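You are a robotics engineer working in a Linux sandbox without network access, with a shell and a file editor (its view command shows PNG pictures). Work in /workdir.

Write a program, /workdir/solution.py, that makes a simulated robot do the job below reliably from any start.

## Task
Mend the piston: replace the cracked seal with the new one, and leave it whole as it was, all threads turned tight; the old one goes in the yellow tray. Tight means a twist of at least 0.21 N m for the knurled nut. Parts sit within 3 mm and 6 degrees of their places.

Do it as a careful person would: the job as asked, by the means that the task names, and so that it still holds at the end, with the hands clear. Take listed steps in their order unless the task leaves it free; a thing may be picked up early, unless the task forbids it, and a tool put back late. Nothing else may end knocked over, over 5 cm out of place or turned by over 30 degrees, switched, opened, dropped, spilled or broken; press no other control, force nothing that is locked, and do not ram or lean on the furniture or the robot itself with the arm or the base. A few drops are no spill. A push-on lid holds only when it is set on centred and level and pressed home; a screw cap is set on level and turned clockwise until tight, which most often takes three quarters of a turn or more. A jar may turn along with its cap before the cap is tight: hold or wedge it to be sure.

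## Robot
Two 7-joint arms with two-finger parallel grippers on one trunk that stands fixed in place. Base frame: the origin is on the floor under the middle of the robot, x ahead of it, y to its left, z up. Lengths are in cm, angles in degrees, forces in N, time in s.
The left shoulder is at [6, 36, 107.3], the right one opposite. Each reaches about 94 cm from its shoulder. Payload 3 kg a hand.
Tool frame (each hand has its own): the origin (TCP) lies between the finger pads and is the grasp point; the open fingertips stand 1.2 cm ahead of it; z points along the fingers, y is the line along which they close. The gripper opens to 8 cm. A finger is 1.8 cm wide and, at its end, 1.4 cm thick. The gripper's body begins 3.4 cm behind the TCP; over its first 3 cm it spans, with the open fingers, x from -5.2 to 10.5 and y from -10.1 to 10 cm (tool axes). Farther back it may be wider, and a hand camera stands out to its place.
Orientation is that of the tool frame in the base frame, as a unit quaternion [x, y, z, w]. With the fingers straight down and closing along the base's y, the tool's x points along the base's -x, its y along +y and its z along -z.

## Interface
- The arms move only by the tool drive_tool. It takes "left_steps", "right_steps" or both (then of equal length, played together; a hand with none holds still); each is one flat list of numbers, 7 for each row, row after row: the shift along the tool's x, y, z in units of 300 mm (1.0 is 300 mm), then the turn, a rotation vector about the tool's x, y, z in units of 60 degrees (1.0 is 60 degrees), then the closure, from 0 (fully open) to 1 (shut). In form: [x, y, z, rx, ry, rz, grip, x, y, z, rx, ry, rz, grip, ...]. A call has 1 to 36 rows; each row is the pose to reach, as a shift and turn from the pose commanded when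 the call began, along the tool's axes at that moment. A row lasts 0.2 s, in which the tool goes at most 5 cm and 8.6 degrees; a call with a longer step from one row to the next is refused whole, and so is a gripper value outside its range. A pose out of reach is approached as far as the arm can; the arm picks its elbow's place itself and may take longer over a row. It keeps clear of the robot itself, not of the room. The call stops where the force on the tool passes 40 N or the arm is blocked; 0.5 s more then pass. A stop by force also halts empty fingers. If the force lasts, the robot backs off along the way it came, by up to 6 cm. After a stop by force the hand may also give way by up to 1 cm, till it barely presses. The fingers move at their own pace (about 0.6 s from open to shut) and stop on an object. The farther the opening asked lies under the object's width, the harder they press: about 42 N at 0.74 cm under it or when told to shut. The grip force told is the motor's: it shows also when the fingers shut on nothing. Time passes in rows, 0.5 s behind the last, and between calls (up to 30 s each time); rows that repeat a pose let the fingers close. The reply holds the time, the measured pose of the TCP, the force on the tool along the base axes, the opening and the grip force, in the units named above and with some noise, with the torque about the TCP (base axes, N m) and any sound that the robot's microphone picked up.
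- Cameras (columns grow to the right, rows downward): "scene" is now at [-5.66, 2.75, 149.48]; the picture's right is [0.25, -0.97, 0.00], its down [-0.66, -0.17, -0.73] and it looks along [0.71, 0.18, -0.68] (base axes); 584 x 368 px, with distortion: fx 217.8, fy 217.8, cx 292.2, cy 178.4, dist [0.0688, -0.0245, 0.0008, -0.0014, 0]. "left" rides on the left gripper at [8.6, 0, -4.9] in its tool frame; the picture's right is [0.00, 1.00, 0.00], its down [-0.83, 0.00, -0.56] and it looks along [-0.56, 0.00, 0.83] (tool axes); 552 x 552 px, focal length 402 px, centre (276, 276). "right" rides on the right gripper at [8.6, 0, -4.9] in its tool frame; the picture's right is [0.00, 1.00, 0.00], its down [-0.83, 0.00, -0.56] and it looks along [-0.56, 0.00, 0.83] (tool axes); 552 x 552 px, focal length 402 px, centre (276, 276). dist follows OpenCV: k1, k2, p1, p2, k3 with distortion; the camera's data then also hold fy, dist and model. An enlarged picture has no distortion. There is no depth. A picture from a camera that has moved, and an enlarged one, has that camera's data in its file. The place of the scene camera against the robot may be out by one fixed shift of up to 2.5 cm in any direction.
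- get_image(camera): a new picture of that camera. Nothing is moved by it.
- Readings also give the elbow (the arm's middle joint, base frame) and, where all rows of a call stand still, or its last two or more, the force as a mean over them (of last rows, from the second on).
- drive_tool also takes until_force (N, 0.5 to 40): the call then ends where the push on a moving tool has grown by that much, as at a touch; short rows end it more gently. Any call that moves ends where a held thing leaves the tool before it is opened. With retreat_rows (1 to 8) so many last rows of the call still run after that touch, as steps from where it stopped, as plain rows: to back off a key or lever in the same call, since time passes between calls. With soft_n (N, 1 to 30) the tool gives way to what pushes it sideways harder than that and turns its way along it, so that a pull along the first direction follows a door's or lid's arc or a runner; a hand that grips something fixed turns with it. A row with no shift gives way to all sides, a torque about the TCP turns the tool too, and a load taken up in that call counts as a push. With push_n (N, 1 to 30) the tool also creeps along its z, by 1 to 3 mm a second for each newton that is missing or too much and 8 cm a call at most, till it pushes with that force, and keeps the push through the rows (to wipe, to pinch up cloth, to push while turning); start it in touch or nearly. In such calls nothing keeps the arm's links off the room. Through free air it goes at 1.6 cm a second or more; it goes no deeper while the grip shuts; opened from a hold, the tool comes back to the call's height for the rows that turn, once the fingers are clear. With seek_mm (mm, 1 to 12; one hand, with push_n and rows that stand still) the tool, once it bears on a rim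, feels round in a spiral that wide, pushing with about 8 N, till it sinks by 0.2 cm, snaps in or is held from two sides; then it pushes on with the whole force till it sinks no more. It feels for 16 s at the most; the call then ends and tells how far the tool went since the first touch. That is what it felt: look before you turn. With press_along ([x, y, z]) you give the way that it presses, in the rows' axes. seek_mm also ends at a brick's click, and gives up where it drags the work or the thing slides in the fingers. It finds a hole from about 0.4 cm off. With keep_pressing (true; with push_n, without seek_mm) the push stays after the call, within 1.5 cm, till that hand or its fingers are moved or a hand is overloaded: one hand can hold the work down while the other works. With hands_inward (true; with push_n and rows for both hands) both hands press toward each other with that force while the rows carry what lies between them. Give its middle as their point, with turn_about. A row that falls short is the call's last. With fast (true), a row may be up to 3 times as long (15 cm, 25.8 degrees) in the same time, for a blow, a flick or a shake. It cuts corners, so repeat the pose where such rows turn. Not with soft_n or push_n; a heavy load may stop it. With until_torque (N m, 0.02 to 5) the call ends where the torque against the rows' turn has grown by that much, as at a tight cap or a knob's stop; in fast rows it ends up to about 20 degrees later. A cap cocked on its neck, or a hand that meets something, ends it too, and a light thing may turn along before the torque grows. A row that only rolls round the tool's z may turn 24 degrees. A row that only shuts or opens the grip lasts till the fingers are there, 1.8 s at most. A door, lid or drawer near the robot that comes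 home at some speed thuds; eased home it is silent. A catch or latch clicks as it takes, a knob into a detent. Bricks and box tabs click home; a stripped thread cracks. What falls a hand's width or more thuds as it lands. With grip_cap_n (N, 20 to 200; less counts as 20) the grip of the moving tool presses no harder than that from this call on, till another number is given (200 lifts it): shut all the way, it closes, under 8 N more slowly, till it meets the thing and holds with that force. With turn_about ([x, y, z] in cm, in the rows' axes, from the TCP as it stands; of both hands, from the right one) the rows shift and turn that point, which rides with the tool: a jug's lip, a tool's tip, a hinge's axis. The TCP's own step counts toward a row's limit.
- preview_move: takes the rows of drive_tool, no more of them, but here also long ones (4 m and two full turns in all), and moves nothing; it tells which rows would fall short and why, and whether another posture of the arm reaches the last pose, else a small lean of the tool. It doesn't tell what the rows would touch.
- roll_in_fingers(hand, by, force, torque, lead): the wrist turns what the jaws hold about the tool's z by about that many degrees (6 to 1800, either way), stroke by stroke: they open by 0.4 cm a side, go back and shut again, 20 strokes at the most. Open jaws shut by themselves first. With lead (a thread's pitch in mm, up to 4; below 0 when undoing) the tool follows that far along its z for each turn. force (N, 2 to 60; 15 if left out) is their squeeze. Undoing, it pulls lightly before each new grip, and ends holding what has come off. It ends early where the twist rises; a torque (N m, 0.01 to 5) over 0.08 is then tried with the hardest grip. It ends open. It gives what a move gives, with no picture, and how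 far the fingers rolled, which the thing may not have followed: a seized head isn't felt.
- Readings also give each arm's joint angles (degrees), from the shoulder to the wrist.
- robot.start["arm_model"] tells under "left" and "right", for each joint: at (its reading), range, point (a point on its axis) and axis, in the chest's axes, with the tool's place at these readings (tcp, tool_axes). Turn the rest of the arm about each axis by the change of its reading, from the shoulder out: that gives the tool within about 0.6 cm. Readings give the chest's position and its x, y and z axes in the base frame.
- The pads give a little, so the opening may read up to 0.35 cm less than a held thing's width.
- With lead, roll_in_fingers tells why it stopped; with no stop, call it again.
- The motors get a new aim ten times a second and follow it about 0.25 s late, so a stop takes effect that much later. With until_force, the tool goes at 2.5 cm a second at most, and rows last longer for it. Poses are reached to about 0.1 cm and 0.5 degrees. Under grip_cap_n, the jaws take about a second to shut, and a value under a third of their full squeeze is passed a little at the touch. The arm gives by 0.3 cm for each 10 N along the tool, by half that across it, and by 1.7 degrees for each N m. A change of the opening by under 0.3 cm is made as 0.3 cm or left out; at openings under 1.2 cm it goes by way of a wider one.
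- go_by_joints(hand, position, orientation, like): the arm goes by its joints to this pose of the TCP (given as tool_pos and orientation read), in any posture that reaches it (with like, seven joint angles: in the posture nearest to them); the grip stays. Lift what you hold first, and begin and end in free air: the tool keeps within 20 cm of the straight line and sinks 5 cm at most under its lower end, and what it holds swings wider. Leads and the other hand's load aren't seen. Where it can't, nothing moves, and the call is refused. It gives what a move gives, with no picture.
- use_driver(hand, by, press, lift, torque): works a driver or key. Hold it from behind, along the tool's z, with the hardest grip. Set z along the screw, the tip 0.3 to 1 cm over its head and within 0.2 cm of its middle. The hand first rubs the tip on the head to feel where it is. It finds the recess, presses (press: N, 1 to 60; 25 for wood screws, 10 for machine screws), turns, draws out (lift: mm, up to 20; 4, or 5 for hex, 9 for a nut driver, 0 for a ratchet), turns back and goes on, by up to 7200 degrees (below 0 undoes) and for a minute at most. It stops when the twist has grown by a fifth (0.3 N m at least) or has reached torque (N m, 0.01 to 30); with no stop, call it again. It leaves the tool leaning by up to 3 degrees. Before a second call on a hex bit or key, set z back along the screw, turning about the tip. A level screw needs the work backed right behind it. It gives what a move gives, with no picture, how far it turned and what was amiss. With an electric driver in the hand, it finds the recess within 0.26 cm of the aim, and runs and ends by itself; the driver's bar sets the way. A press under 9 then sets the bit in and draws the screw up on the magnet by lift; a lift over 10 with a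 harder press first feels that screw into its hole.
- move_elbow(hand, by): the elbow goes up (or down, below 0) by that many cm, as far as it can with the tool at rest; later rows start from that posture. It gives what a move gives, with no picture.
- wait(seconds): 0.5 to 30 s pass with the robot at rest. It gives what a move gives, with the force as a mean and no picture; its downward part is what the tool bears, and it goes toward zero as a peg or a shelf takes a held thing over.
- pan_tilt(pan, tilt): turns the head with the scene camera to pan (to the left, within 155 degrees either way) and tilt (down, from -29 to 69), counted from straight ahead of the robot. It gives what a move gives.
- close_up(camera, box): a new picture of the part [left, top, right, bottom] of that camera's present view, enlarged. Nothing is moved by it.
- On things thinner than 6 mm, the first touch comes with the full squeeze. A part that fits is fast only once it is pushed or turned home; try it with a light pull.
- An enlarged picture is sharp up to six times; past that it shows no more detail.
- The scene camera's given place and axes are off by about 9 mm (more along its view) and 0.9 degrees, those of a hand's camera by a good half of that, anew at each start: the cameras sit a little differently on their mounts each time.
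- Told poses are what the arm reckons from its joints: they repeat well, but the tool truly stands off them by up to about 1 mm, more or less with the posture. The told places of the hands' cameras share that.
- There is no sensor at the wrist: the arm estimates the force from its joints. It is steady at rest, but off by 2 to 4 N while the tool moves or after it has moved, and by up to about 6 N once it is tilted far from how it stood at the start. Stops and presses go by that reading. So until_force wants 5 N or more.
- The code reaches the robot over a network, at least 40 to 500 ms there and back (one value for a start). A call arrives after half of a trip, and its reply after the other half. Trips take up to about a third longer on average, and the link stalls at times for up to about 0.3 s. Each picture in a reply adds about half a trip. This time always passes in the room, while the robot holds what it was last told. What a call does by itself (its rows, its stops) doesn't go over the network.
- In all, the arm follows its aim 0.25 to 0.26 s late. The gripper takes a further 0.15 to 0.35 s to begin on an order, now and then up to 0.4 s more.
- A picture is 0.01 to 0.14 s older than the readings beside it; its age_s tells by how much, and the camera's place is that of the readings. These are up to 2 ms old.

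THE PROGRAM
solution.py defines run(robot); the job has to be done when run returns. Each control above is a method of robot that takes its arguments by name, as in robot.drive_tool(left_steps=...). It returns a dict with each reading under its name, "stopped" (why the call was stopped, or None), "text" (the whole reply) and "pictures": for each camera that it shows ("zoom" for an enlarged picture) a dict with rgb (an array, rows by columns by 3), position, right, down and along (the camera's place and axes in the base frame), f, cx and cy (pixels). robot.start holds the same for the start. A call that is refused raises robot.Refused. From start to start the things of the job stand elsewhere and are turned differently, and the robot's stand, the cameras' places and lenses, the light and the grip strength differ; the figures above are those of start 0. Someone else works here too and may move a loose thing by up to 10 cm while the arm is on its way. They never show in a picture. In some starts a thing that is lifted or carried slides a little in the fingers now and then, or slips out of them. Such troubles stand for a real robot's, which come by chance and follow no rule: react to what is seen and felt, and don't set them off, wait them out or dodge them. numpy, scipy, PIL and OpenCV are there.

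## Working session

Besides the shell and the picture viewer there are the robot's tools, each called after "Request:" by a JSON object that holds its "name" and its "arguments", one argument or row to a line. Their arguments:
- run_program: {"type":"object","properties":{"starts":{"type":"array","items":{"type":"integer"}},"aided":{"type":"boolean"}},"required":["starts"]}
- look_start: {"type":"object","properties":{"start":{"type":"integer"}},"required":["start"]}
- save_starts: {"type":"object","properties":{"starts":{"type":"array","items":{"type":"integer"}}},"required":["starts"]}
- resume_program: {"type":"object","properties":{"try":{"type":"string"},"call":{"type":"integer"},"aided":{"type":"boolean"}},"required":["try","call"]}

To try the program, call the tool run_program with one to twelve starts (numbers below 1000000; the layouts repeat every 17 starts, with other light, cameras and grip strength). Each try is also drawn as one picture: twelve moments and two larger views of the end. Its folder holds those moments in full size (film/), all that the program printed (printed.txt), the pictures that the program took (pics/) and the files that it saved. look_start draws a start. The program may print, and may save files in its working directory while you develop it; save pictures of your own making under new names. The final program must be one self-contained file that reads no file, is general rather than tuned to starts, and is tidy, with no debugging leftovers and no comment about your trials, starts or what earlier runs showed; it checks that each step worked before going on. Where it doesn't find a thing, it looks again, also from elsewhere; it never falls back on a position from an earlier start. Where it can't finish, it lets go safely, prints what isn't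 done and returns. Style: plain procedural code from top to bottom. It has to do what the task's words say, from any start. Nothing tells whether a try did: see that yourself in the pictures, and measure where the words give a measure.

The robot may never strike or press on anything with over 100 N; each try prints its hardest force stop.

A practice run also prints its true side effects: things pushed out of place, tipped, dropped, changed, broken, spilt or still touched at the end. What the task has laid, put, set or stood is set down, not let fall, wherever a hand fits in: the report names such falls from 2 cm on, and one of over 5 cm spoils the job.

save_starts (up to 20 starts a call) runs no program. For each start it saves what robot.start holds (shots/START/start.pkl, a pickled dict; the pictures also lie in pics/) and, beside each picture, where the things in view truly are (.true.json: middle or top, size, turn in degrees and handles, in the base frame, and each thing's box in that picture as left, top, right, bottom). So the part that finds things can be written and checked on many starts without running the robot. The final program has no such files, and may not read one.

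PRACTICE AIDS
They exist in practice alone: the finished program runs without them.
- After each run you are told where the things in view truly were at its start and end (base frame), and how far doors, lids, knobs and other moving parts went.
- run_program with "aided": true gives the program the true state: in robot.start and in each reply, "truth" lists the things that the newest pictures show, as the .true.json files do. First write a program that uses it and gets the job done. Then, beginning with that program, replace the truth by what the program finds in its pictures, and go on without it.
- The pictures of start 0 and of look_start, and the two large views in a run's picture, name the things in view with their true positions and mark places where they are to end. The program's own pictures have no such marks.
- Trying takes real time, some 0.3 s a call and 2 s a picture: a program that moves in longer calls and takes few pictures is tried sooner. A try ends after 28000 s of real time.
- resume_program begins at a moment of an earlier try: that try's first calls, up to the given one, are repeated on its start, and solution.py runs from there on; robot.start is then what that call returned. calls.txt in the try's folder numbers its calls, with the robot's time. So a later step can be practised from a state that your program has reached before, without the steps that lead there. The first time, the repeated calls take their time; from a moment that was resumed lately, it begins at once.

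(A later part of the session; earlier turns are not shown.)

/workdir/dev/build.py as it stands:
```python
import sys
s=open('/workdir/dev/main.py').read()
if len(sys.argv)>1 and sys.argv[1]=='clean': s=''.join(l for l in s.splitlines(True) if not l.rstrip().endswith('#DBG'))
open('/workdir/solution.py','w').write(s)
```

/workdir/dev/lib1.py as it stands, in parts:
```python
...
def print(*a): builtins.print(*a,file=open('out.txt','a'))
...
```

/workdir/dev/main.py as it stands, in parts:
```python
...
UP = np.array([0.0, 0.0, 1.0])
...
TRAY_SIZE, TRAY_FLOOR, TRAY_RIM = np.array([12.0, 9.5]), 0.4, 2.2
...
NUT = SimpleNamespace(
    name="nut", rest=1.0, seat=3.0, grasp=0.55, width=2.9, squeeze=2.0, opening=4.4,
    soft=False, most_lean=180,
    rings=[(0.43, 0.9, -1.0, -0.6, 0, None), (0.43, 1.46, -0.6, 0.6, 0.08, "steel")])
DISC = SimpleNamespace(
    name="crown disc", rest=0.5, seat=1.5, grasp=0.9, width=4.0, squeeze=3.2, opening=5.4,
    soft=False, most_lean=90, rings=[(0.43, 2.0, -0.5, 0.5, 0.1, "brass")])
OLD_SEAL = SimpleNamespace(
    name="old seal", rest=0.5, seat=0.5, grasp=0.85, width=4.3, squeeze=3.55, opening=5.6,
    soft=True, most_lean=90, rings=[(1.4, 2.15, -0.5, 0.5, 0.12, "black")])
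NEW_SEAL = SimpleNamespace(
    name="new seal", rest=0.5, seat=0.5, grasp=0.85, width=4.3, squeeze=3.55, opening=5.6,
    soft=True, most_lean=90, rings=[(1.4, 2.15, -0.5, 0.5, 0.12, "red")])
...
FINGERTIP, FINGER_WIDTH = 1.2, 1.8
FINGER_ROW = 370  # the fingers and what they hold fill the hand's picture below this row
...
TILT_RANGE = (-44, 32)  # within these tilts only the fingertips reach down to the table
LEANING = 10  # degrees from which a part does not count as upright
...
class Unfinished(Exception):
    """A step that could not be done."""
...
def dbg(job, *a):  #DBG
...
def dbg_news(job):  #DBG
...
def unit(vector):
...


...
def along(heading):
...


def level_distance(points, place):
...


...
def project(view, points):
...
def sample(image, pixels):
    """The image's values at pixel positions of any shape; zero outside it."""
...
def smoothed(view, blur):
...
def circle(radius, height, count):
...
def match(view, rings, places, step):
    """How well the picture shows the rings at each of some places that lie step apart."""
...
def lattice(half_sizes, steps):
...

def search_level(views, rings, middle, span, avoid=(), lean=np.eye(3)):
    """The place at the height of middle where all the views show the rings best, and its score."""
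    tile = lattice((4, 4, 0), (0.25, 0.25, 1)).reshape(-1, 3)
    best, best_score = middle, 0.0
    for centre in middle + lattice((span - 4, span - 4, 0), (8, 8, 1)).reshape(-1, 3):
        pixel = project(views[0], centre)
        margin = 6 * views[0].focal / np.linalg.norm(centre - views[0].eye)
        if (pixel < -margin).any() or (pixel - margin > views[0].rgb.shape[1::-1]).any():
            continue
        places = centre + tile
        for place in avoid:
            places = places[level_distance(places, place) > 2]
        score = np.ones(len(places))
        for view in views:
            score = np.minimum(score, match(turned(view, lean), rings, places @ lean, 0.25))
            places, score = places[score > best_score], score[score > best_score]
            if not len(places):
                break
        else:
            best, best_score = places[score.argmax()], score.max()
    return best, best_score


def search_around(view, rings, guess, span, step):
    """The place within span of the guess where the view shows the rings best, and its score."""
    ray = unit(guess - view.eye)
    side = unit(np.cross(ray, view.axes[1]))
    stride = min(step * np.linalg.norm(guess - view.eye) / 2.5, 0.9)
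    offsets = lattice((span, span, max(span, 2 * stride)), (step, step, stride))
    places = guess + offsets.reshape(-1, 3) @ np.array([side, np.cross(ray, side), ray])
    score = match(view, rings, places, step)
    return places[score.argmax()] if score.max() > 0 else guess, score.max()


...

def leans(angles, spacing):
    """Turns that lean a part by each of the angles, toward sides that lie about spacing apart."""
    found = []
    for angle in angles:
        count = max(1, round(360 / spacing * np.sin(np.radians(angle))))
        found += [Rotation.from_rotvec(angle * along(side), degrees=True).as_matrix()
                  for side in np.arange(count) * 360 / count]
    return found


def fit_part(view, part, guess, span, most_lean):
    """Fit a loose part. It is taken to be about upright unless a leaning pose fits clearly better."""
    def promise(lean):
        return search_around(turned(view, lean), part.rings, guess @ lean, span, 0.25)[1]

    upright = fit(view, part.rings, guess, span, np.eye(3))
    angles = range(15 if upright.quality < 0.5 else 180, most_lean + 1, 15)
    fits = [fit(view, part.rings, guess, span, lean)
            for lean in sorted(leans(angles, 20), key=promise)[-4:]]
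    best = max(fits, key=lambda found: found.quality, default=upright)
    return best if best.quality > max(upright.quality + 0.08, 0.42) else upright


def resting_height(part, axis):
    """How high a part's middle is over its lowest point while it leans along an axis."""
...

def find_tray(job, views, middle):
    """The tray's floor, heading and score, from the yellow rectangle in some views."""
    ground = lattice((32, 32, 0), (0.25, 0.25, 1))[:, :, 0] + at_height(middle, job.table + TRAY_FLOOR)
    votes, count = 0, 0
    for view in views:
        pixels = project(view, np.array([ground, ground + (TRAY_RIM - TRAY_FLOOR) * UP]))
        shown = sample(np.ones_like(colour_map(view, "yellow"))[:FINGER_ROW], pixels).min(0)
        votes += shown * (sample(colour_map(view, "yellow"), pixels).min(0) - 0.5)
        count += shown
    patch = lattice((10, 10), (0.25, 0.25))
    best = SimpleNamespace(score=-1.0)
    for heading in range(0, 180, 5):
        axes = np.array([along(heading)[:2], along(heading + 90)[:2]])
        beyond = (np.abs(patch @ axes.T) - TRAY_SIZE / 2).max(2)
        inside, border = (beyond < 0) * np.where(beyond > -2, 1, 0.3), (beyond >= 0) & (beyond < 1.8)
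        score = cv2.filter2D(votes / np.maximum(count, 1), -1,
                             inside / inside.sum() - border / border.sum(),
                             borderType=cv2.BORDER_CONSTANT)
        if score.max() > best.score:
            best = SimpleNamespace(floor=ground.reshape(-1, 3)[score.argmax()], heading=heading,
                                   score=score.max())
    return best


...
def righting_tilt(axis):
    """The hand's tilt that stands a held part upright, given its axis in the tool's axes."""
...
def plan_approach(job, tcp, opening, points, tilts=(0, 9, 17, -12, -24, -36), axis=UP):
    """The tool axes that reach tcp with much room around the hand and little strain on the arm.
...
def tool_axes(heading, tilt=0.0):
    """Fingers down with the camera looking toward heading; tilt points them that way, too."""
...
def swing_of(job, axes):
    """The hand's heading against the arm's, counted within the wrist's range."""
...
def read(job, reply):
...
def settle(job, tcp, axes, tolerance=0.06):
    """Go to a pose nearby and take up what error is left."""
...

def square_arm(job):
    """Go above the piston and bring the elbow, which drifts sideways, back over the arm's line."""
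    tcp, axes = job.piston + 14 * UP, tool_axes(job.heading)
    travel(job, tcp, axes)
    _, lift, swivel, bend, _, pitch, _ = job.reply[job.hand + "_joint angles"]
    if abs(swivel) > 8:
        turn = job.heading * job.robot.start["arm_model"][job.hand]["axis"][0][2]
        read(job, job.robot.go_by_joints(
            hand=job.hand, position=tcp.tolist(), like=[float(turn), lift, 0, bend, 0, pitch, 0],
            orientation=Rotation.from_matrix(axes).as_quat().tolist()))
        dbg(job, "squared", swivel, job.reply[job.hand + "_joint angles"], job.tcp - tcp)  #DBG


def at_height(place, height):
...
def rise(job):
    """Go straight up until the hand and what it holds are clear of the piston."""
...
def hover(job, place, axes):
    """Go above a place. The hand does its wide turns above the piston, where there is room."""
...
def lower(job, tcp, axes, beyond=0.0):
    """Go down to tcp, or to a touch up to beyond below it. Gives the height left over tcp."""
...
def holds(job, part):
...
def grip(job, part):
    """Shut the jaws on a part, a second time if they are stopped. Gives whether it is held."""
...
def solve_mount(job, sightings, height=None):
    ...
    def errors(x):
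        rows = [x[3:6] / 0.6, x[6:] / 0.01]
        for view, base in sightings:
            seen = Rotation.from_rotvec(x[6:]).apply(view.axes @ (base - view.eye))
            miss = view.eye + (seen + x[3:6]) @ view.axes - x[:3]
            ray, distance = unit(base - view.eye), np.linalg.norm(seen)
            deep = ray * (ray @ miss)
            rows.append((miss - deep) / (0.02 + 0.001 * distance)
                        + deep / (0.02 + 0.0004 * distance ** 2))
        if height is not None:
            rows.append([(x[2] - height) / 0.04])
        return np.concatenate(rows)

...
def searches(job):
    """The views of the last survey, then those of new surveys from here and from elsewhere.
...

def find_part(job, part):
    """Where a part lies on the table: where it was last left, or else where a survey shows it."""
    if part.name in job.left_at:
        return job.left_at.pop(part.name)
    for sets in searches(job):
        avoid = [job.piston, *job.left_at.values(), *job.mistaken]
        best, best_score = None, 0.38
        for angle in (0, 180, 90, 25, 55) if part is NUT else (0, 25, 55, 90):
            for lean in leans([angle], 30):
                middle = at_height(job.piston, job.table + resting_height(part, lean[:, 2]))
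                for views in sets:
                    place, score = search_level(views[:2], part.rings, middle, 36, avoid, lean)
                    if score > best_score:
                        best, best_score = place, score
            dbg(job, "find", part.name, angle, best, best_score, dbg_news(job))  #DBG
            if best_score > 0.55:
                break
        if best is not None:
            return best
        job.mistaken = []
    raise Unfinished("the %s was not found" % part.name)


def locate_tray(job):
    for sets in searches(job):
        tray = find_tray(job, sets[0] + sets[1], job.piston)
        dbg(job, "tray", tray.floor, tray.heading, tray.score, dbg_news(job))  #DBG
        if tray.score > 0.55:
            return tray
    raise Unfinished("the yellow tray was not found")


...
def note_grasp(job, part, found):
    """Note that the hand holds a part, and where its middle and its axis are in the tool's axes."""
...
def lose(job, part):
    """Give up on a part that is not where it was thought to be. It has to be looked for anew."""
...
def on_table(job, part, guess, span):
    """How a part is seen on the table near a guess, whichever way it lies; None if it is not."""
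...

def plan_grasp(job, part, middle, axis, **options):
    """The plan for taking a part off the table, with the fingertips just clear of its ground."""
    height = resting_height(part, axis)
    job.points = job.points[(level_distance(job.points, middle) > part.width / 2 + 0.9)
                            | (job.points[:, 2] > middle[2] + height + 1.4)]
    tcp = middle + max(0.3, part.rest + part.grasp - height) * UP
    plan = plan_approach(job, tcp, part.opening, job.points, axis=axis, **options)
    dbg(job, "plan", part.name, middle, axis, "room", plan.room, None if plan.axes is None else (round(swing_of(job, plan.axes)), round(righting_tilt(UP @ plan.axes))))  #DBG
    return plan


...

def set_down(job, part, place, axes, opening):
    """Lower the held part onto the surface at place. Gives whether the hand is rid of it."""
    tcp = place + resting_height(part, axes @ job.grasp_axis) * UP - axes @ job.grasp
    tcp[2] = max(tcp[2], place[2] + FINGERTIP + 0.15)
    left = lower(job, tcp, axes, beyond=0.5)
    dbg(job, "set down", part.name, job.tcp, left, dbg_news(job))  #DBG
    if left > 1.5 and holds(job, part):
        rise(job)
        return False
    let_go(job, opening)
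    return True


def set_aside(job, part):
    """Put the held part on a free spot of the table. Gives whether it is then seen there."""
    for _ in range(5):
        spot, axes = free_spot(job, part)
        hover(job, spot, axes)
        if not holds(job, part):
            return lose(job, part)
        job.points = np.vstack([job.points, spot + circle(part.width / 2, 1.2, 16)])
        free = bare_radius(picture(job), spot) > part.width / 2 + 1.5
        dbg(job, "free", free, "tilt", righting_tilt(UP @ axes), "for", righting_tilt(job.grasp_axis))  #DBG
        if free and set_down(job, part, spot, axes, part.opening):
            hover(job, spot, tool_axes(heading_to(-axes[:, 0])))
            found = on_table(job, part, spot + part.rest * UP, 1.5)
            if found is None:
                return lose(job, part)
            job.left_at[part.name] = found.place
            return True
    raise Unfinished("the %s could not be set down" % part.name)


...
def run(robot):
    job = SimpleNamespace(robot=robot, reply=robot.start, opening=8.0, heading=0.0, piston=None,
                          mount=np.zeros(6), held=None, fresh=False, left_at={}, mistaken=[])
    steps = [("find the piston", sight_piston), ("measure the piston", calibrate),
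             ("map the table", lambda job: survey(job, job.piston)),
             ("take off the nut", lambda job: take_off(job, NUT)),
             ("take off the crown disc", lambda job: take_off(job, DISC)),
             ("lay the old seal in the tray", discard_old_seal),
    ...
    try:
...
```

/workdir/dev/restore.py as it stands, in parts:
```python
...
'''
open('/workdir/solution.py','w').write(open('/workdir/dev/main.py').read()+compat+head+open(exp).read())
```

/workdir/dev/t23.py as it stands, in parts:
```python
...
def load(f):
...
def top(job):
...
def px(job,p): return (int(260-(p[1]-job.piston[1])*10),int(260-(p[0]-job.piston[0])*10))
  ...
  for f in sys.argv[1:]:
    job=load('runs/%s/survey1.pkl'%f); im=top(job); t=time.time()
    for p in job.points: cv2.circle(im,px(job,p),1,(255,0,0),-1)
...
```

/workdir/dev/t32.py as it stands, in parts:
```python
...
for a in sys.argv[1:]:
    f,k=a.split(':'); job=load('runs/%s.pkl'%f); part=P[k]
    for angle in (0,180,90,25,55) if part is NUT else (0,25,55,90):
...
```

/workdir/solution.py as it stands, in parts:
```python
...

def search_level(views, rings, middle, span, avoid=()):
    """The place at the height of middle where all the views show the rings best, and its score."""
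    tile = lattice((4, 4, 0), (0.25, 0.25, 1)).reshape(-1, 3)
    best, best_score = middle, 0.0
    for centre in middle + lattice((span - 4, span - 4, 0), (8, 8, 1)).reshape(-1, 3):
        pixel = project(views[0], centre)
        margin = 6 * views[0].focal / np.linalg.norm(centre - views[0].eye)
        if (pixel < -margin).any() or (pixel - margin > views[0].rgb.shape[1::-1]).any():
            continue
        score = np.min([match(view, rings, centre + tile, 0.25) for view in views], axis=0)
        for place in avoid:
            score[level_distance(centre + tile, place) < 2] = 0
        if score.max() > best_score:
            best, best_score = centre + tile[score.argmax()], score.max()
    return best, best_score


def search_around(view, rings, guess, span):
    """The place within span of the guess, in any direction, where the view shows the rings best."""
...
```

View /tmp/m.png

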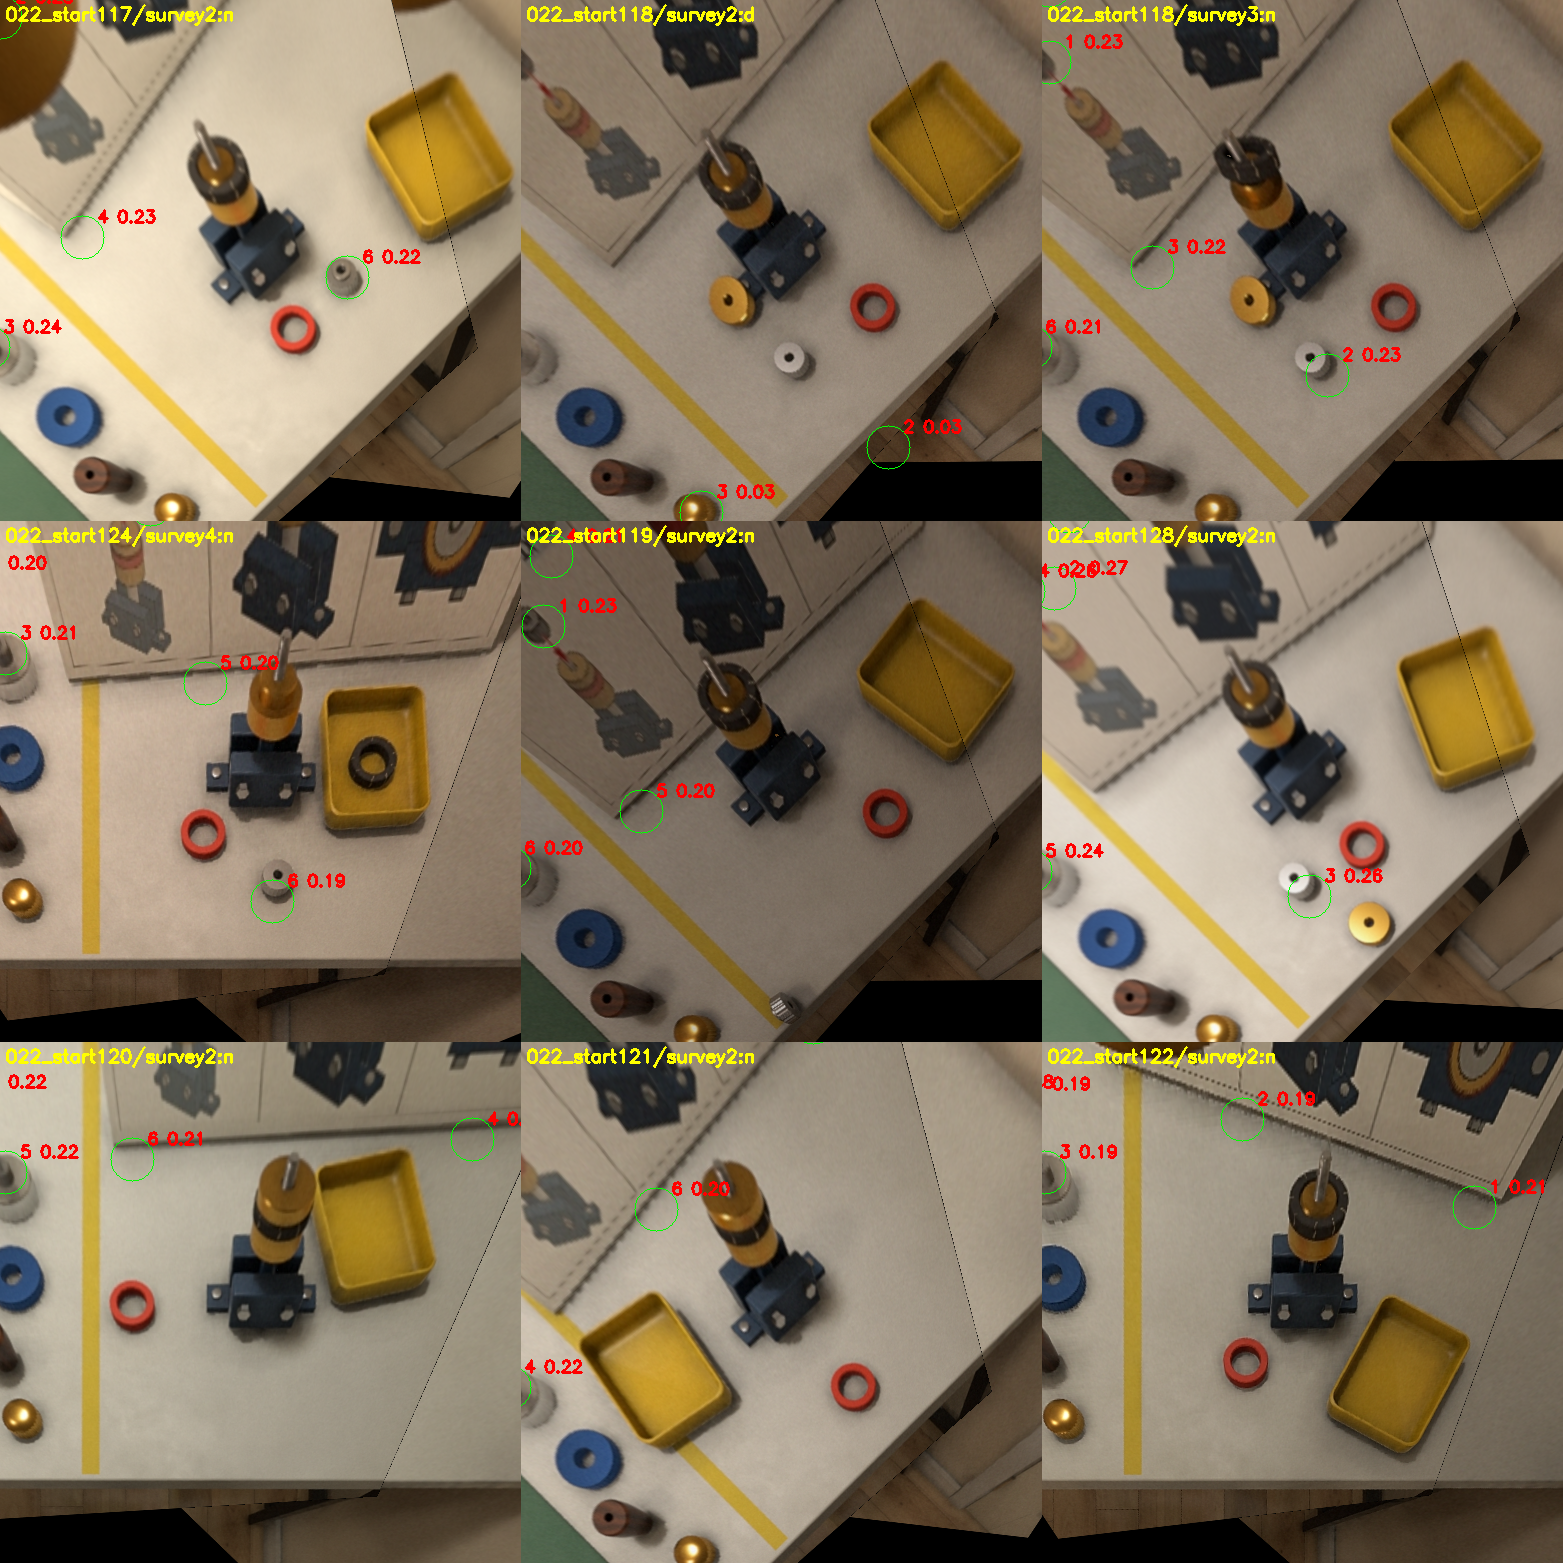

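```bash
cd /workdir && cat > dev/t33.py <<'EOF'
import sys; sys.path.insert(0,'dev')
from t23 import *
P={'n':NUT,'d':DISC,'o':OLD_SEAL,'r':NEW_SEAL}
def changes(job, sets):
    ground = lattice((40, 40, 0), (0.25, 0.25, 1))[:, :, 0] + at_height(job.piston, job.table + 1)
    def change(before, now):
        pixels = [project(view, ground) for view in (before, now)]
        old, new = (sample(smoothed(view, 1.0), p) for view, p in zip((before, now), pixels))
        shown = cv2.erode(((old > 0) & (new > 0)).all(2).astype(np.uint8), np.ones((5, 5)))
        ratio = np.log((new + 0.05) / (old + 0.05)) * shown[..., None]
        ratio -= cv2.medianBlur(np.clip(128 + 200 * ratio, 0, 255).astype(np.uint8), 41) / 200 - 0.64
        return cv2.GaussianBlur(np.minimum(np.linalg.norm(ratio, axis=2), 0.25) * shown, (0, 0), 4)
    score = np.max([np.min([change(a, b) for a, b in zip(old[:2], new)], axis=0) for old, new in zip(job.first, sets)], axis=0)
    peaks = (score == cv2.dilate(score, np.ones((25, 25)))) & (score > 0.04)
    o=np.argsort(-score[peaks])
    return ground[peaks][o], score[peaks][o]
ims=[]
for a in sys.argv[1:]:
    f,k=a.split(':'); job=load('runs/%s.pkl'%f); part=P[k]; t=time.time()
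    job.first=load('runs/%s/survey1.pkl'%f.split('/')[0]).views
    pl,sc=changes(job,job.views); im=top(job); print(a,(pl-job.piston)[:8,:2].round().tolist(),sc[:8],time.time()-t)
    for n,(p,s) in enumerate(zip(pl[:8],sc)):
        cv2.circle(im,px(job,p),22,(0,255,0),1); cv2.putText(im,'%d %.2f'%(n+1,s),(px(job,p)[0]+15,px(job,p)[1]-15),0,0.55,(0,0,255),2)
    cv2.putText(im,a,(5,20),0,0.6,(0,255,255),2); ims.append(im)
while len(ims)%3: ims.append(ims[0]*0)
cv2.imwrite('/tmp/m.png',np.vstack([np.hstack(ims[i:i+3]) for i in range(0,len(ims),3)]))
EOF
python dev/t33.py 022_start117/survey3:n 022_start118/survey2:d  022_start124/survey4:n 022_start119/survey2:n 022_start128/survey2:n  022_start122/survey2:n; grep -h "DROP\|NOT HELD\|'knu'" runs/022_start122/out.txt | tail -5 | cut -c1-200
```

```text
022_start117/survey3:n [[40.0, -37.0], [33.0, 28.0], [9.0, 1.0], [-3.0, -8.0], [40.0, -24.0], [40.0, 31.0], [38.0, 21.0], [40.0, -31.0]] [0.24 0.23 0.22 0.22 0.2  0.2  0.19 0.19] 0.13078904151916504
022_start118/survey2:d [[-5.0, 4.0], [40.0, 33.0], [28.0, 30.0], [8.0, 4.0], [39.0, 20.0], [34.0, 33.0], [40.0, -32.0], [40.0, -19.0]] [0.24 0.24 0.23 0.22 0.22 0.22 0.2  0.17] 0.1256711483001709
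022_start124/survey4:n [[-6.0, 6.0], [6.0, -4.0], [1.0, -11.0], [36.0, -28.0], [-11.0, -2.0], [14.0, -4.0], [7.0, -12.0], [40.0, 40.0]] [0.23 0.23 0.23 0.22 0.22 0.19 0.17 0.1 ] 0.12092781066894531
022_start119/survey2:n [[30.0, 30.0], [8.0, 2.0], [40.0, 37.0], [-22.0, -2.0], [2.0, 1.0], [14.0, -13.0], [-14.0, -14.0], [26.0, 10.0]] [0.24 0.23 0.2  0.19 0.11 0.1  0.09 0.07] 0.1166231632232666
022_start128/survey2:n [[34.0, 33.0], [-15.0, -7.0], [9.0, 1.0], [40.0, 40.0], [-11.0, -1.0], [10.0, -11.0], [13.0, -17.0]] [0.24 0.24 0.22 0.21 0.17 0.05 0.04] 0.11395692825317383
022_start122/survey2:n [[28.0, 17.0], [40.0, 12.0], [37.0, 20.0], [37.0, 26.0], [8.0, -4.0], [-20.0, -1.0], [39.0, -31.0], [-2.0, -10.0]] [0.25 0.25 0.24 0.24 0.23 0.08 0.08 0.08] 0.1268141269683838
 207.9 DROP crown disc from [-18.37   6.39  23.68] to [-67.83  -3.36 -73.51] -73.0 tilt 0
 227.5 NOT HELD crown disc 3.17 0.0
 242.4 NOT HELD crown disc 3.17 0.1
 255.3 NOT HELD crown disc 3.17 0.0
 270.9 NOT HELD crown disc 3.17 0.0
```

View /tmp/m.png

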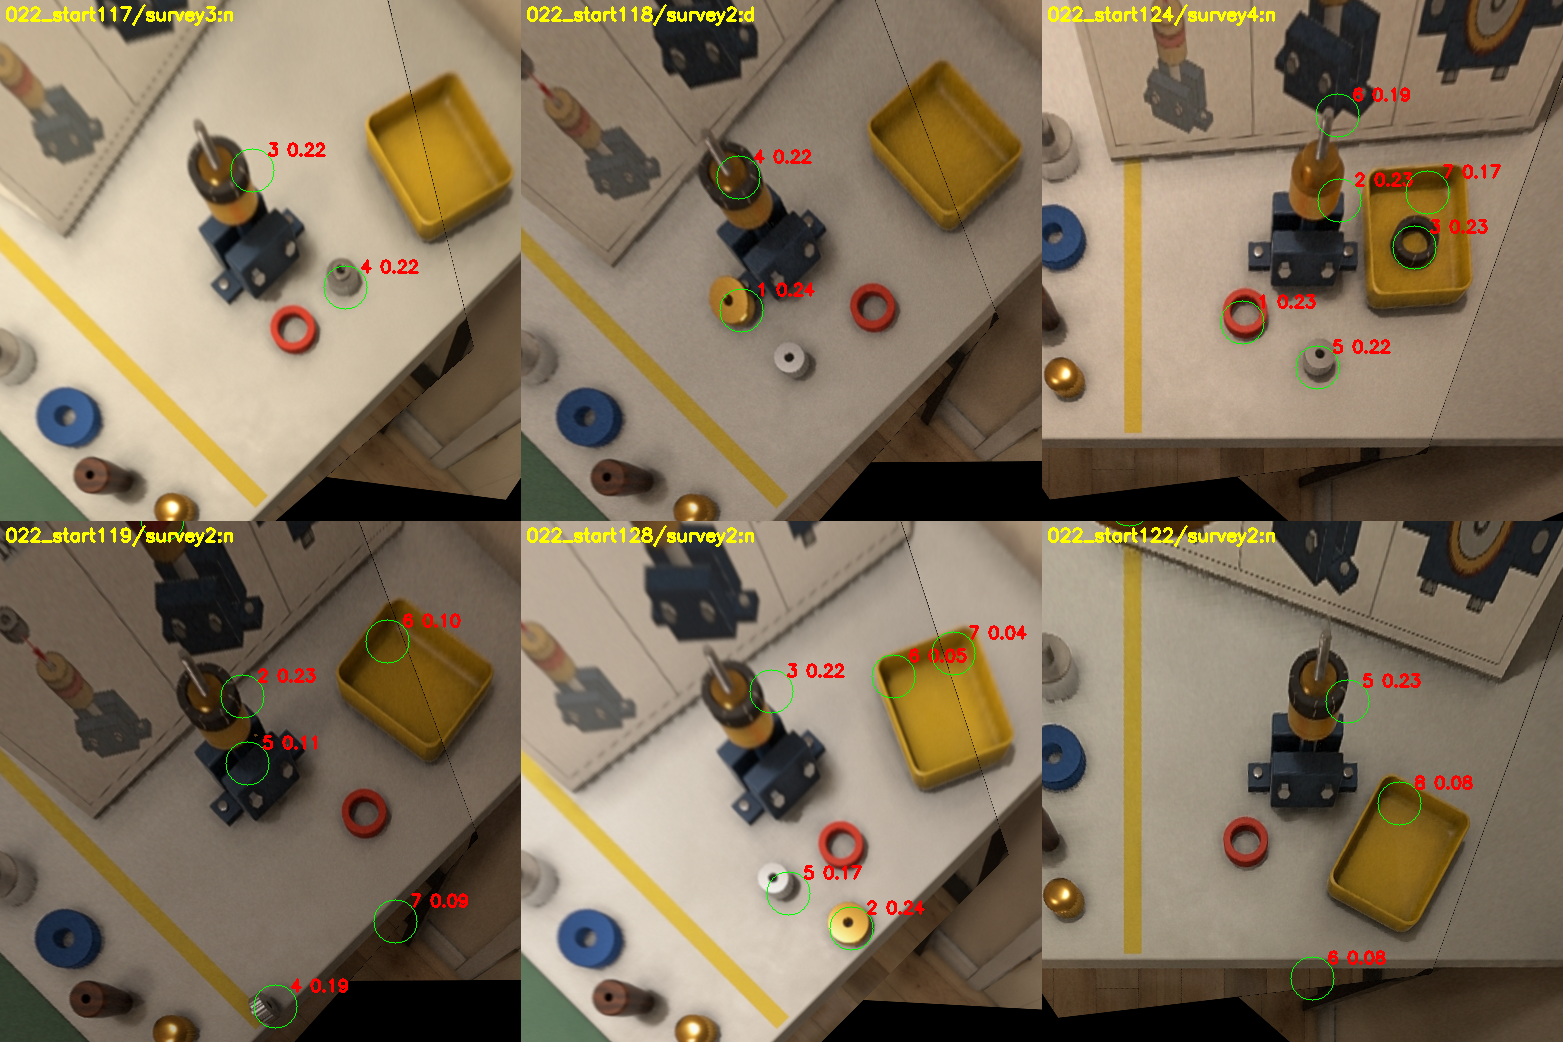

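```bash
cd /workdir && python - <<'EOF'
s=open('dev/main.py').read()
def rep(a,b,n=1):
    global s
    assert s.count(a)==n,(s.count(a),a)
    s=s.replace(a,b)
def between(a,b,new):
    global s
    i=s.index(a); j=s.index(b,i)
    s=s[:i]+new+s[j:]

between('def search_level(','def search_around(','''def search_level(views, rings, middle, span, avoid=()):
    """The place at the height of middle where all the views show the rings best, and its score."""
    tile = lattice((4, 4, 0), (0.25, 0.25, 1)).reshape(-1, 3)
    best, best_score = middle, 0.0
    for centre in middle + lattice((span - 4, span - 4, 0), (8, 8, 1)).reshape(-1, 3):
        pixel = project(views[0], centre)
        margin = 6 * views[0].focal / np.linalg.norm(centre - views[0].eye)
        if (pixel < -margin).any() or (pixel - margin > views[0].rgb.shape[1::-1]).any():
            continue
        score = np.min([match(view, rings, centre + tile, 0.25) for view in views], axis=0)
        for place in avoid:
            score[level_distance(centre + tile, place) < 2] = 0
        if score.max() > best_score:
            best, best_score = centre + tile[score.argmax()], score.max()
    return best, best_score


''')
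between('def leans(','def fit_part(','''def leans(angles):
    """Turns that lean a part by each of the angles, toward sides about 20 degrees apart."""
    found = []
    for angle in angles:
        count = max(1, round(18 * np.sin(np.radians(angle))))
        found += [Rotation.from_rotvec(angle * along(side), degrees=True).as_matrix()
                  for side in np.arange(count) * 360 / count]
    return found


''')
rep("leans(angles, 20)","leans(angles)")
rep('''def find_tray(job, views, middle):''','''def ground_grid(middle, height):
    return lattice((34, 34, 0), (0.25, 0.25, 1))[:, :, 0] + at_height(middle, height)


def changes(job, sets):
    """Places on the table that a survey shows unlike the first one did, the most changed first."""
    ground = ground_grid(job.piston, job.table + 1)

    def change(*views):
        old, new = (sample(smoothed(view, 1.0)[:FINGER_ROW], project(view, ground)) for view in views)
        shown = (np.minimum(old, new) > 0.05).all(2)
        ratio = np.log((new + 0.05) / (old + 0.05))
        difference = np.linalg.norm(ratio - np.median(ratio[shown], axis=0), axis=2)
        return cv2.GaussianBlur(np.minimum(difference, 0.25) * shown, (0, 0), 4)

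    if np.linalg.norm(sets[0][0].eye - job.first_views[0][0].eye) > 1:
        return []
    score = np.max([np.minimum(change(old[0], new[0]), change(old[1], new[1]))
                    for old, new in zip(job.first_views, sets)], axis=0)
    peaks = (score == cv2.dilate(score, np.ones((25, 25)))) & (score > 0.11)
    return ground[peaks][np.argsort(-score[peaks])][:10]


def find_tray(job, views, middle):''')
rep('''    ground = lattice((32, 32, 0), (0.25, 0.25, 1))[:, :, 0] + at_height(middle, job.table + TRAY_FLOOR)
''','''    ground = ground_grid(middle, job.table + TRAY_FLOOR)
''')
rep('''    square_arm(job)
    points = np.vstack([stereo''','''    job.first_views = job.first_views or job.views
    square_arm(job)
    points = np.vstack([stereo''')
between('def find_part(','def locate_tray(','''def likely_places(job, part):
    """Where a part may lie on the table: where it was left, else where the surveys suggest it."""
    if part.name in job.left_at:
        yield job.left_at.pop(part.name)
        job.fresh = False
    middle = at_height(job.piston, job.table + part.rest)
    for sets in searches(job):
        taken = np.array([job.piston, *job.left_at.values()])
        place, score = max((search_level(views[:2], part.rings, middle, 36, taken) for views in sets),
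                           key=lambda result: result[1])
        dbg(job, "find", part.name, place, score, dbg_news(job))  #DBG
        if score > 0.33:
            yield place
        dbg(job, "changes", np.array(changes(job, sets)).tolist())  #DBG
        yield from (place for place in changes(job, sets) if level_distance(taken, place).min() > 2.5)


''')
between('def plan_grasp(','def set_down(','''def without(job, part, middle, axis):
    """The mapped points less those on a part that lies on the table."""
    return job.points[(level_distance(job.points, middle) > part.width / 2 + 0.9)
                      | (job.points[:, 2] > middle[2] + resting_height(part, axis) + 1.4)]


def grasp_point(part, middle, axis, axes):
    """The TCP that holds a lying part with the fingertips just clear of the ground."""
    corner = FINGER_WIDTH / 2 * abs(axes[2, 0]) - FINGERTIP * (1 + axes[2, 2])
    return middle + max(0.3, part.rest + part.grasp + corner - resting_height(part, axis)) * UP


def go_over(job, part, middle, axis=UP, **options):
    """Go over a part on the table, turned as is best for taking it. Gives whether there is room."""
    plan = plan_approach(job, grasp_point(part, middle, axis, tool_axes(0)), part.opening,
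                         without(job, part, middle, axis), axis=axis, **options)
    dbg(job, "plan", part.name, middle, axis, "room", plan.room, None if plan.axes is None else (round(swing_of(job, plan.axes)), round(righting_tilt(UP @ plan.axes))))  #DBG
    if plan.room > -0.6:
        hover(job, middle, plan.axes)
    return plan.axes if plan.room > -0.6 else None


def find_part(job, part):
    """Look closely at the likely places of a part until it is seen. Gives it and the tool's axes."""
    for place in likely_places(job, part):
        axes = go_over(job, part, place)
        found = None if axes is None else on_table(job, part, place, 2.0)
        if found and level_distance(found.place, place) > 0.8:
            axes = go_over(job, part, found.place)
        if found and axes is not None and lower(job, found.place + 4.3 * UP, axes) < 0.3:
            found = on_table(job, part, found.place, 1.0)
            if found and found.degrees > LEANING:
                axes = go_over(job, part, found.place, found.axis, tilts=(0, 16, -15, -30, *TILT_RANGE))
            if found and axes is not None:
                return found, axes
    raise Unfinished("the %s was not found within reach" % part.name)


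def pick_up(job, part):
    """Find a part on the table, take it and lift it clear. Gives whether it is held, upright.

    One that does not lie upright is only set down again, as near to upright as the hand can.
    """
    job.opening = part.opening
    found, axes = find_part(job, part)
    tcp = grasp_point(part, found.place, found.axis, axes)
    if lower(job, tcp + 3.5 * UP, axes) > 0.3:
        return lose(job, part)
    settle(job, tcp + 2.0 * UP, axes)
    if lower(job, tcp, axes) > 0.4 or not grip(job, part):
        return lose(job, part)
    note_grasp(job, part, found)
    job.points = without(job, part, found.place, found.axis)
    rise(job)
    if not holds(job, part):
        return lose(job, part)
    if found.degrees > LEANING:
        set_aside(job, part)
    return job.held is part


''')
rep('''Gives whether there is room."""
    plan = plan_approach(job, grasp_point''','''Gives those axes, or None."""
    plan = plan_approach(job, grasp_point''')
rep("found = on_table(job, part, spot + part.rest * UP, 1.5)","found = on_table(job, part, spot + part.rest * UP, 2.0)")
rep("held=None, fresh=False, left_at={}, mistaken=[])","held=None, fresh=False, first_views=None, left_at={})")
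rep('''        for view, base in sightings:
            seen = Rotation.from_rotvec(x[6:]).apply(view.axes @ (base - view.eye))''','''        for view, place in sightings:
            seen = Rotation.from_rotvec(x[6:]).apply(view.axes @ (place - view.eye))''')
rep("unit(base - view.eye), np.linalg","unit(place - view.eye), np.linalg")
open('dev/main.py','w').write(s)
EOF
cat > dev/t33.py <<'EOF'
import sys; sys.path.insert(0,'dev')
from t23 import *
for a in sys.argv[1:]:
    job=load('runs/%s.pkl'%a); job.first_views=load('runs/%s/survey1.pkl'%a.split('/')[0]).views
    print(a,(np.array(changes(job,job.views)).reshape(-1,3)-job.piston)[:,:2].round().tolist())
EOF
python dev/t33.py 022_start117/survey3 022_start118/survey2  022_start124/survey4 022_start119/survey2 022_start128/survey2  022_start122/survey2 022_start118/survey1 022_start118/survey5 022_start120/survey2 022_start121/survey2; grep -n "mistaken\|job.frame" dev/main.py; sed -n '/^def sight_piston/,/^def solve_mount/p' dev/main.py
```

```text
022_start117/survey3 [[9.0, 1.0], [-3.0, -8.0]]
022_start118/survey2 [[-5.0, 4.0], [9.0, 2.0], [-11.0, -2.0]]
022_start124/survey4 [[0.0, -11.0], [-6.0, 6.0], [-11.0, -1.0], [6.0, -4.0], [14.0, -4.0], [7.0, -12.0]]
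022_start119/survey2 [[10.0, 2.0], [-22.0, -2.0]]
022_start128/survey2 [[-15.0, -7.0], [9.0, 4.0], [-11.0, -1.0]]
022_start122/survey2 [[24.0, 16.0], [8.0, -4.0]]
022_start118/survey1 []
022_start118/survey5 []
022_start120/survey2 [[8.0, -6.0]]
022_start121/survey2 [[11.0, 1.0]]
def sight_piston(job):
    """Bring the nearer hand before the piston and find it with that hand's camera."""
    rings = piston_rings([OLD_SEAL, DISC, NUT])
    for place in spot_piston(job):
        near, far = ("left", "right") if place[1] > 0 else ("right", "left")
        draw_back(job, far)
        use_arm(job, near)
        job.heading = heading_to(place - job.shoulder)
        travel(job, place + 23 * UP - 12 * along(job.heading), tool_axes(job.heading))
        job.white = None
        view = note_camera(job)
        job.white = view.white
        place, score = search_level([view], rings, place, 12)
        found = fit(close_up(job, place + UP, 5), rings, place, 1.5)
        dbg(job, "sight", place, score, found.place, found.quality, job.white)  #DBG
        if found.quality > 0.35:
            job.piston = found.place
            job.heading = heading_to(job.piston - job.shoulder)
            return
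    raise Unfinished("the piston was not found")


def solve_mount(job, sightings, height=None):
```

```bash
cd /workdir && python dev/build.py && python -c "import ast;ast.parse(open('solution.py').read())" && cat dev/odd.sh
```

```text
#!/bin/bash
# odd.sh run : unusual events
for d in runs/$1_start*; do echo "-- $d"; awk '/ survey /{n++; if(n==1) next} /gripped/||/squared/||/ unscrew /||/ screw /||/  cal /{next} /NOT HELD|sought|survey|free False|passed its limit|blocked|Stopped|thud|crack[^e]|sound/ || (/left the tool/ && !/cra/) || (/  fit / && $(NF>0?0:0) ~ / q 0\.([0-2]|3[0-5])/) {print substr($0,1,'${2:-150}')} / tighten /{ if ($2=="tighten") {s=$0; sub(/\[.*\] /,"",s); sub(/\{.*/,"",s); print substr($0,1,170)}}' $d/out.txt; done
```

Request:
{"name": "run_program", "arguments": {
  "starts": [125,16,122,110],
  "aided": true
}}

```text
start 125: the program ran to its end; ended at 468 s after 315 calls; force stops 0; side effects: none; picture: runs/024_start125/film.png
truly, at the start (base frame, cm): new seal middle [67.4, 13.9, 74.5], turned -179.0 degrees; brass crown disc middle [75.3, 23.7, 83.1], turned -45.0 degrees; knurled nut middle [75.3, 23.7, 84.4], turned -45.0 degrees; cracked seal middle [75.3, 23.7, 82.1], turned -45.0 degrees; tray top [83.2, 8.7, 74.4], turned -42.0 degrees; walnut tamper grip middle [53.0, 37.5, 75.8], turned -45.0 degrees; brass pommel middle [50.1, 31.7, 74.9], turned -45.0 degrees; blue levelling collar middle [59.3, 42.3, 74.5], turned -45.0 degrees; tamping disc middle [65.2, 48.6, 77.7], turned -45.0 degrees; leaflet middle [92.4, 33.4, 87.3], turned -31.0 degrees
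truly, at the end (base frame, cm): new seal middle [75.3, 23.7, 82.1], turned -179.0 degrees; brass crown disc middle [75.3, 23.6, 83.1], turned -47.0 degrees; knurled nut middle [75.3, 23.7, 84.4], turned -104.0 degrees; cracked seal middle [83.5, 8.6, 74.9], turned -54.0 degrees; tray top [83.3, 8.8, 74.4], turned -42.0 degrees; walnut tamper grip middle [53.0, 37.5, 75.8], turned -45.0 degrees; brass pommel middle [50.1, 31.7, 74.9], turned -45.0 degrees; door middle [47.5, -54.6, 99.9], turned to 0.0 degrees (shut 0.0, open 100.0); blue levelling collar middle [59.3, 42.3, 74.5], turned -45.0 degrees; leaflet middle [92.4, 33.4, 87.3], turned -31.0 degrees; tamping disc middle [65.2, 48.6, 77.7], turned -45.0 degrees; yellow tray middle [83.3, 8.8, 75.1], turned -42.0 degrees
truly, parts that move: door turns from 0 (shut) to 100 (open) degrees: 0 at the start, 0 to 0 on the way, 0 at the end
Done: the piston has its new seal and is tight; the old seal is in the tray.

start 16: the program ran to its end; ended at 629 s after 369 calls; force stops 0; side effects: none; picture: runs/024_start16/film.png
truly, at the start (base frame, cm): new seal middle [63.2, 21.4, 74.5], turned -81.0 degrees; brass crown disc middle [68.2, 30.8, 83.1], turned -45.0 degrees; knurled nut middle [68.2, 30.8, 84.4], turned -45.0 degrees; cracked seal middle [68.2, 30.8, 82.1], turned -45.0 degrees; tray top [78.1, 14.6, 74.4], turned -47.0 degrees; walnut tamper grip middle [46.0, 44.5, 75.8], turned -45.0 degrees; brass pommel middle [43.0, 38.7, 74.9], turned -45.0 degrees; blue levelling collar middle [52.2, 49.4, 74.5], turned -45.0 degrees; tamping disc middle [58.1, 55.7, 77.7], turned -45.0 degrees
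truly, at the end (base frame, cm): new seal middle [68.3, 30.8, 82.1], turned -78.0 degrees; brass crown disc middle [68.2, 30.7, 83.1], turned -108.0 degrees; knurled nut middle [68.2, 30.8, 84.4], turned -129.0 degrees; cracked seal middle [78.3, 14.5, 74.9], turned -45.0 degrees; tray top [78.2, 14.6, 74.4], turned -48.0 degrees; door middle [40.4, -47.5, 99.9], turned to 0.0 degrees (shut 0.0, open 100.0); walnut tamper grip middle [46.0, 44.5, 75.8], turned -45.0 degrees; brass pommel middle [43.0, 38.7, 74.9], turned -45.0 degrees; blue levelling collar middle [52.2, 49.4, 74.5], turned -45.0 degrees; tamping disc middle [58.1, 55.7, 77.7], turned -45.0 degrees; yellow tray middle [78.2, 14.6, 75.1], turned -48.0 degrees; leaflet middle [89.5, 41.4, 87.3], turned -40.0 degrees
truly, parts that move: door turns from 0 (shut) to 100 (open) degrees: 0 at the start, 0 to 0 on the way, 0 at the end
Done: the piston has its new seal and is tight; the old seal is in the tray.

start 122: the program ran to its end; ended at 510 s after 331 calls; force stops 0; side effects: none; picture: runs/024_start122/film.png
truly, at the start (base frame, cm): new seal middle [63.5, -15.9, 74.5], turned 161.0 degrees; brass crown disc middle [70.0, -21.5, 83.1], turned -90.0 degrees; knurled nut middle [70.0, -21.5, 84.4], turned -90.0 degrees; cracked seal middle [70.0, -21.5, 82.1], turned -90.0 degrees; tray top [61.7, -30.4, 74.4], turned -118.0 degrees; yellow tray middle [61.7, -30.4, 75.1], turned -118.0 degrees
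truly, at the end (base frame, cm): new seal middle [70.0, -21.5, 82.1], turned 161.0 degrees; brass crown disc middle [70.0, -21.5, 83.1], turned -57.0 degrees; knurled nut middle [70.0, -21.5, 84.4], turned -99.0 degrees; cracked seal middle [61.7, -30.5, 74.9], turned -90.0 degrees; tray top [61.7, -30.4, 74.4], turned -118.0 degrees; yellow tray middle [61.7, -30.4, 75.1], turned -118.0 degrees; brass pommel middle [57.8, 2.0, 74.9], turned -90.0 degrees; walnut tamper grip middle [64.0, 4.0, 75.8], turned -90.0 degrees; blue levelling collar middle [71.8, 3.0, 74.5], turned -90.0 degrees; leaflet middle [95.9, -24.7, 87.3], turned -110.0 degrees; tamping disc middle [80.5, 3.3, 77.7], turned -90.0 degrees
Done: the piston has its new seal and is tight; the old seal is in the tray.

start 110: the program ran to its end; ended at 530 s after 325 calls; force stops 0; side effects: none; picture: runs/024_start110/film.png
truly, at the start (base frame, cm): new seal middle [69.2, -11.6, 74.5], turned 179.0 degrees; brass crown disc middle [70.0, -21.5, 83.1], turned -90.0 degrees; knurled nut middle [70.0, -21.5, 84.4], turned -90.0 degrees; cracked seal middle [70.0, -21.5, 82.1], turned -90.0 degrees; tray top [76.7, -36.9, 74.4], turned -113.0 degrees; brass pommel middle [57.8, 2.0, 74.9], turned -90.0 degrees; walnut tamper grip middle [64.0, 4.0, 75.8], turned -90.0 degrees; blue levelling collar middle [71.8, 3.0, 74.5], turned -90.0 degrees
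truly, at the end (base frame, cm): new seal middle [70.0, -21.6, 82.1], turned 179.0 degrees; brass crown disc middle [70.0, -21.6, 83.1], turned -138.0 degrees; knurled nut middle [70.0, -21.5, 84.4], turned -135.0 degrees; cracked seal middle [76.7, -36.9, 74.9], turned -91.0 degrees; tray top [76.6, -36.7, 74.4], turned -114.0 degrees; yellow tray middle [76.6, -36.7, 75.1], turned -114.0 degrees; brass pommel middle [57.8, 2.0, 74.9], turned -90.0 degrees; walnut tamper grip middle [64.0, 4.0, 75.8], turned -90.0 degrees; blue levelling collar middle [71.8, 3.0, 74.5], turned -90.0 degrees; tamping disc middle [80.5, 3.3, 77.7], turned -90.0 degrees
Done: the piston has its new seal and is tight; the old seal is in the tray.
```

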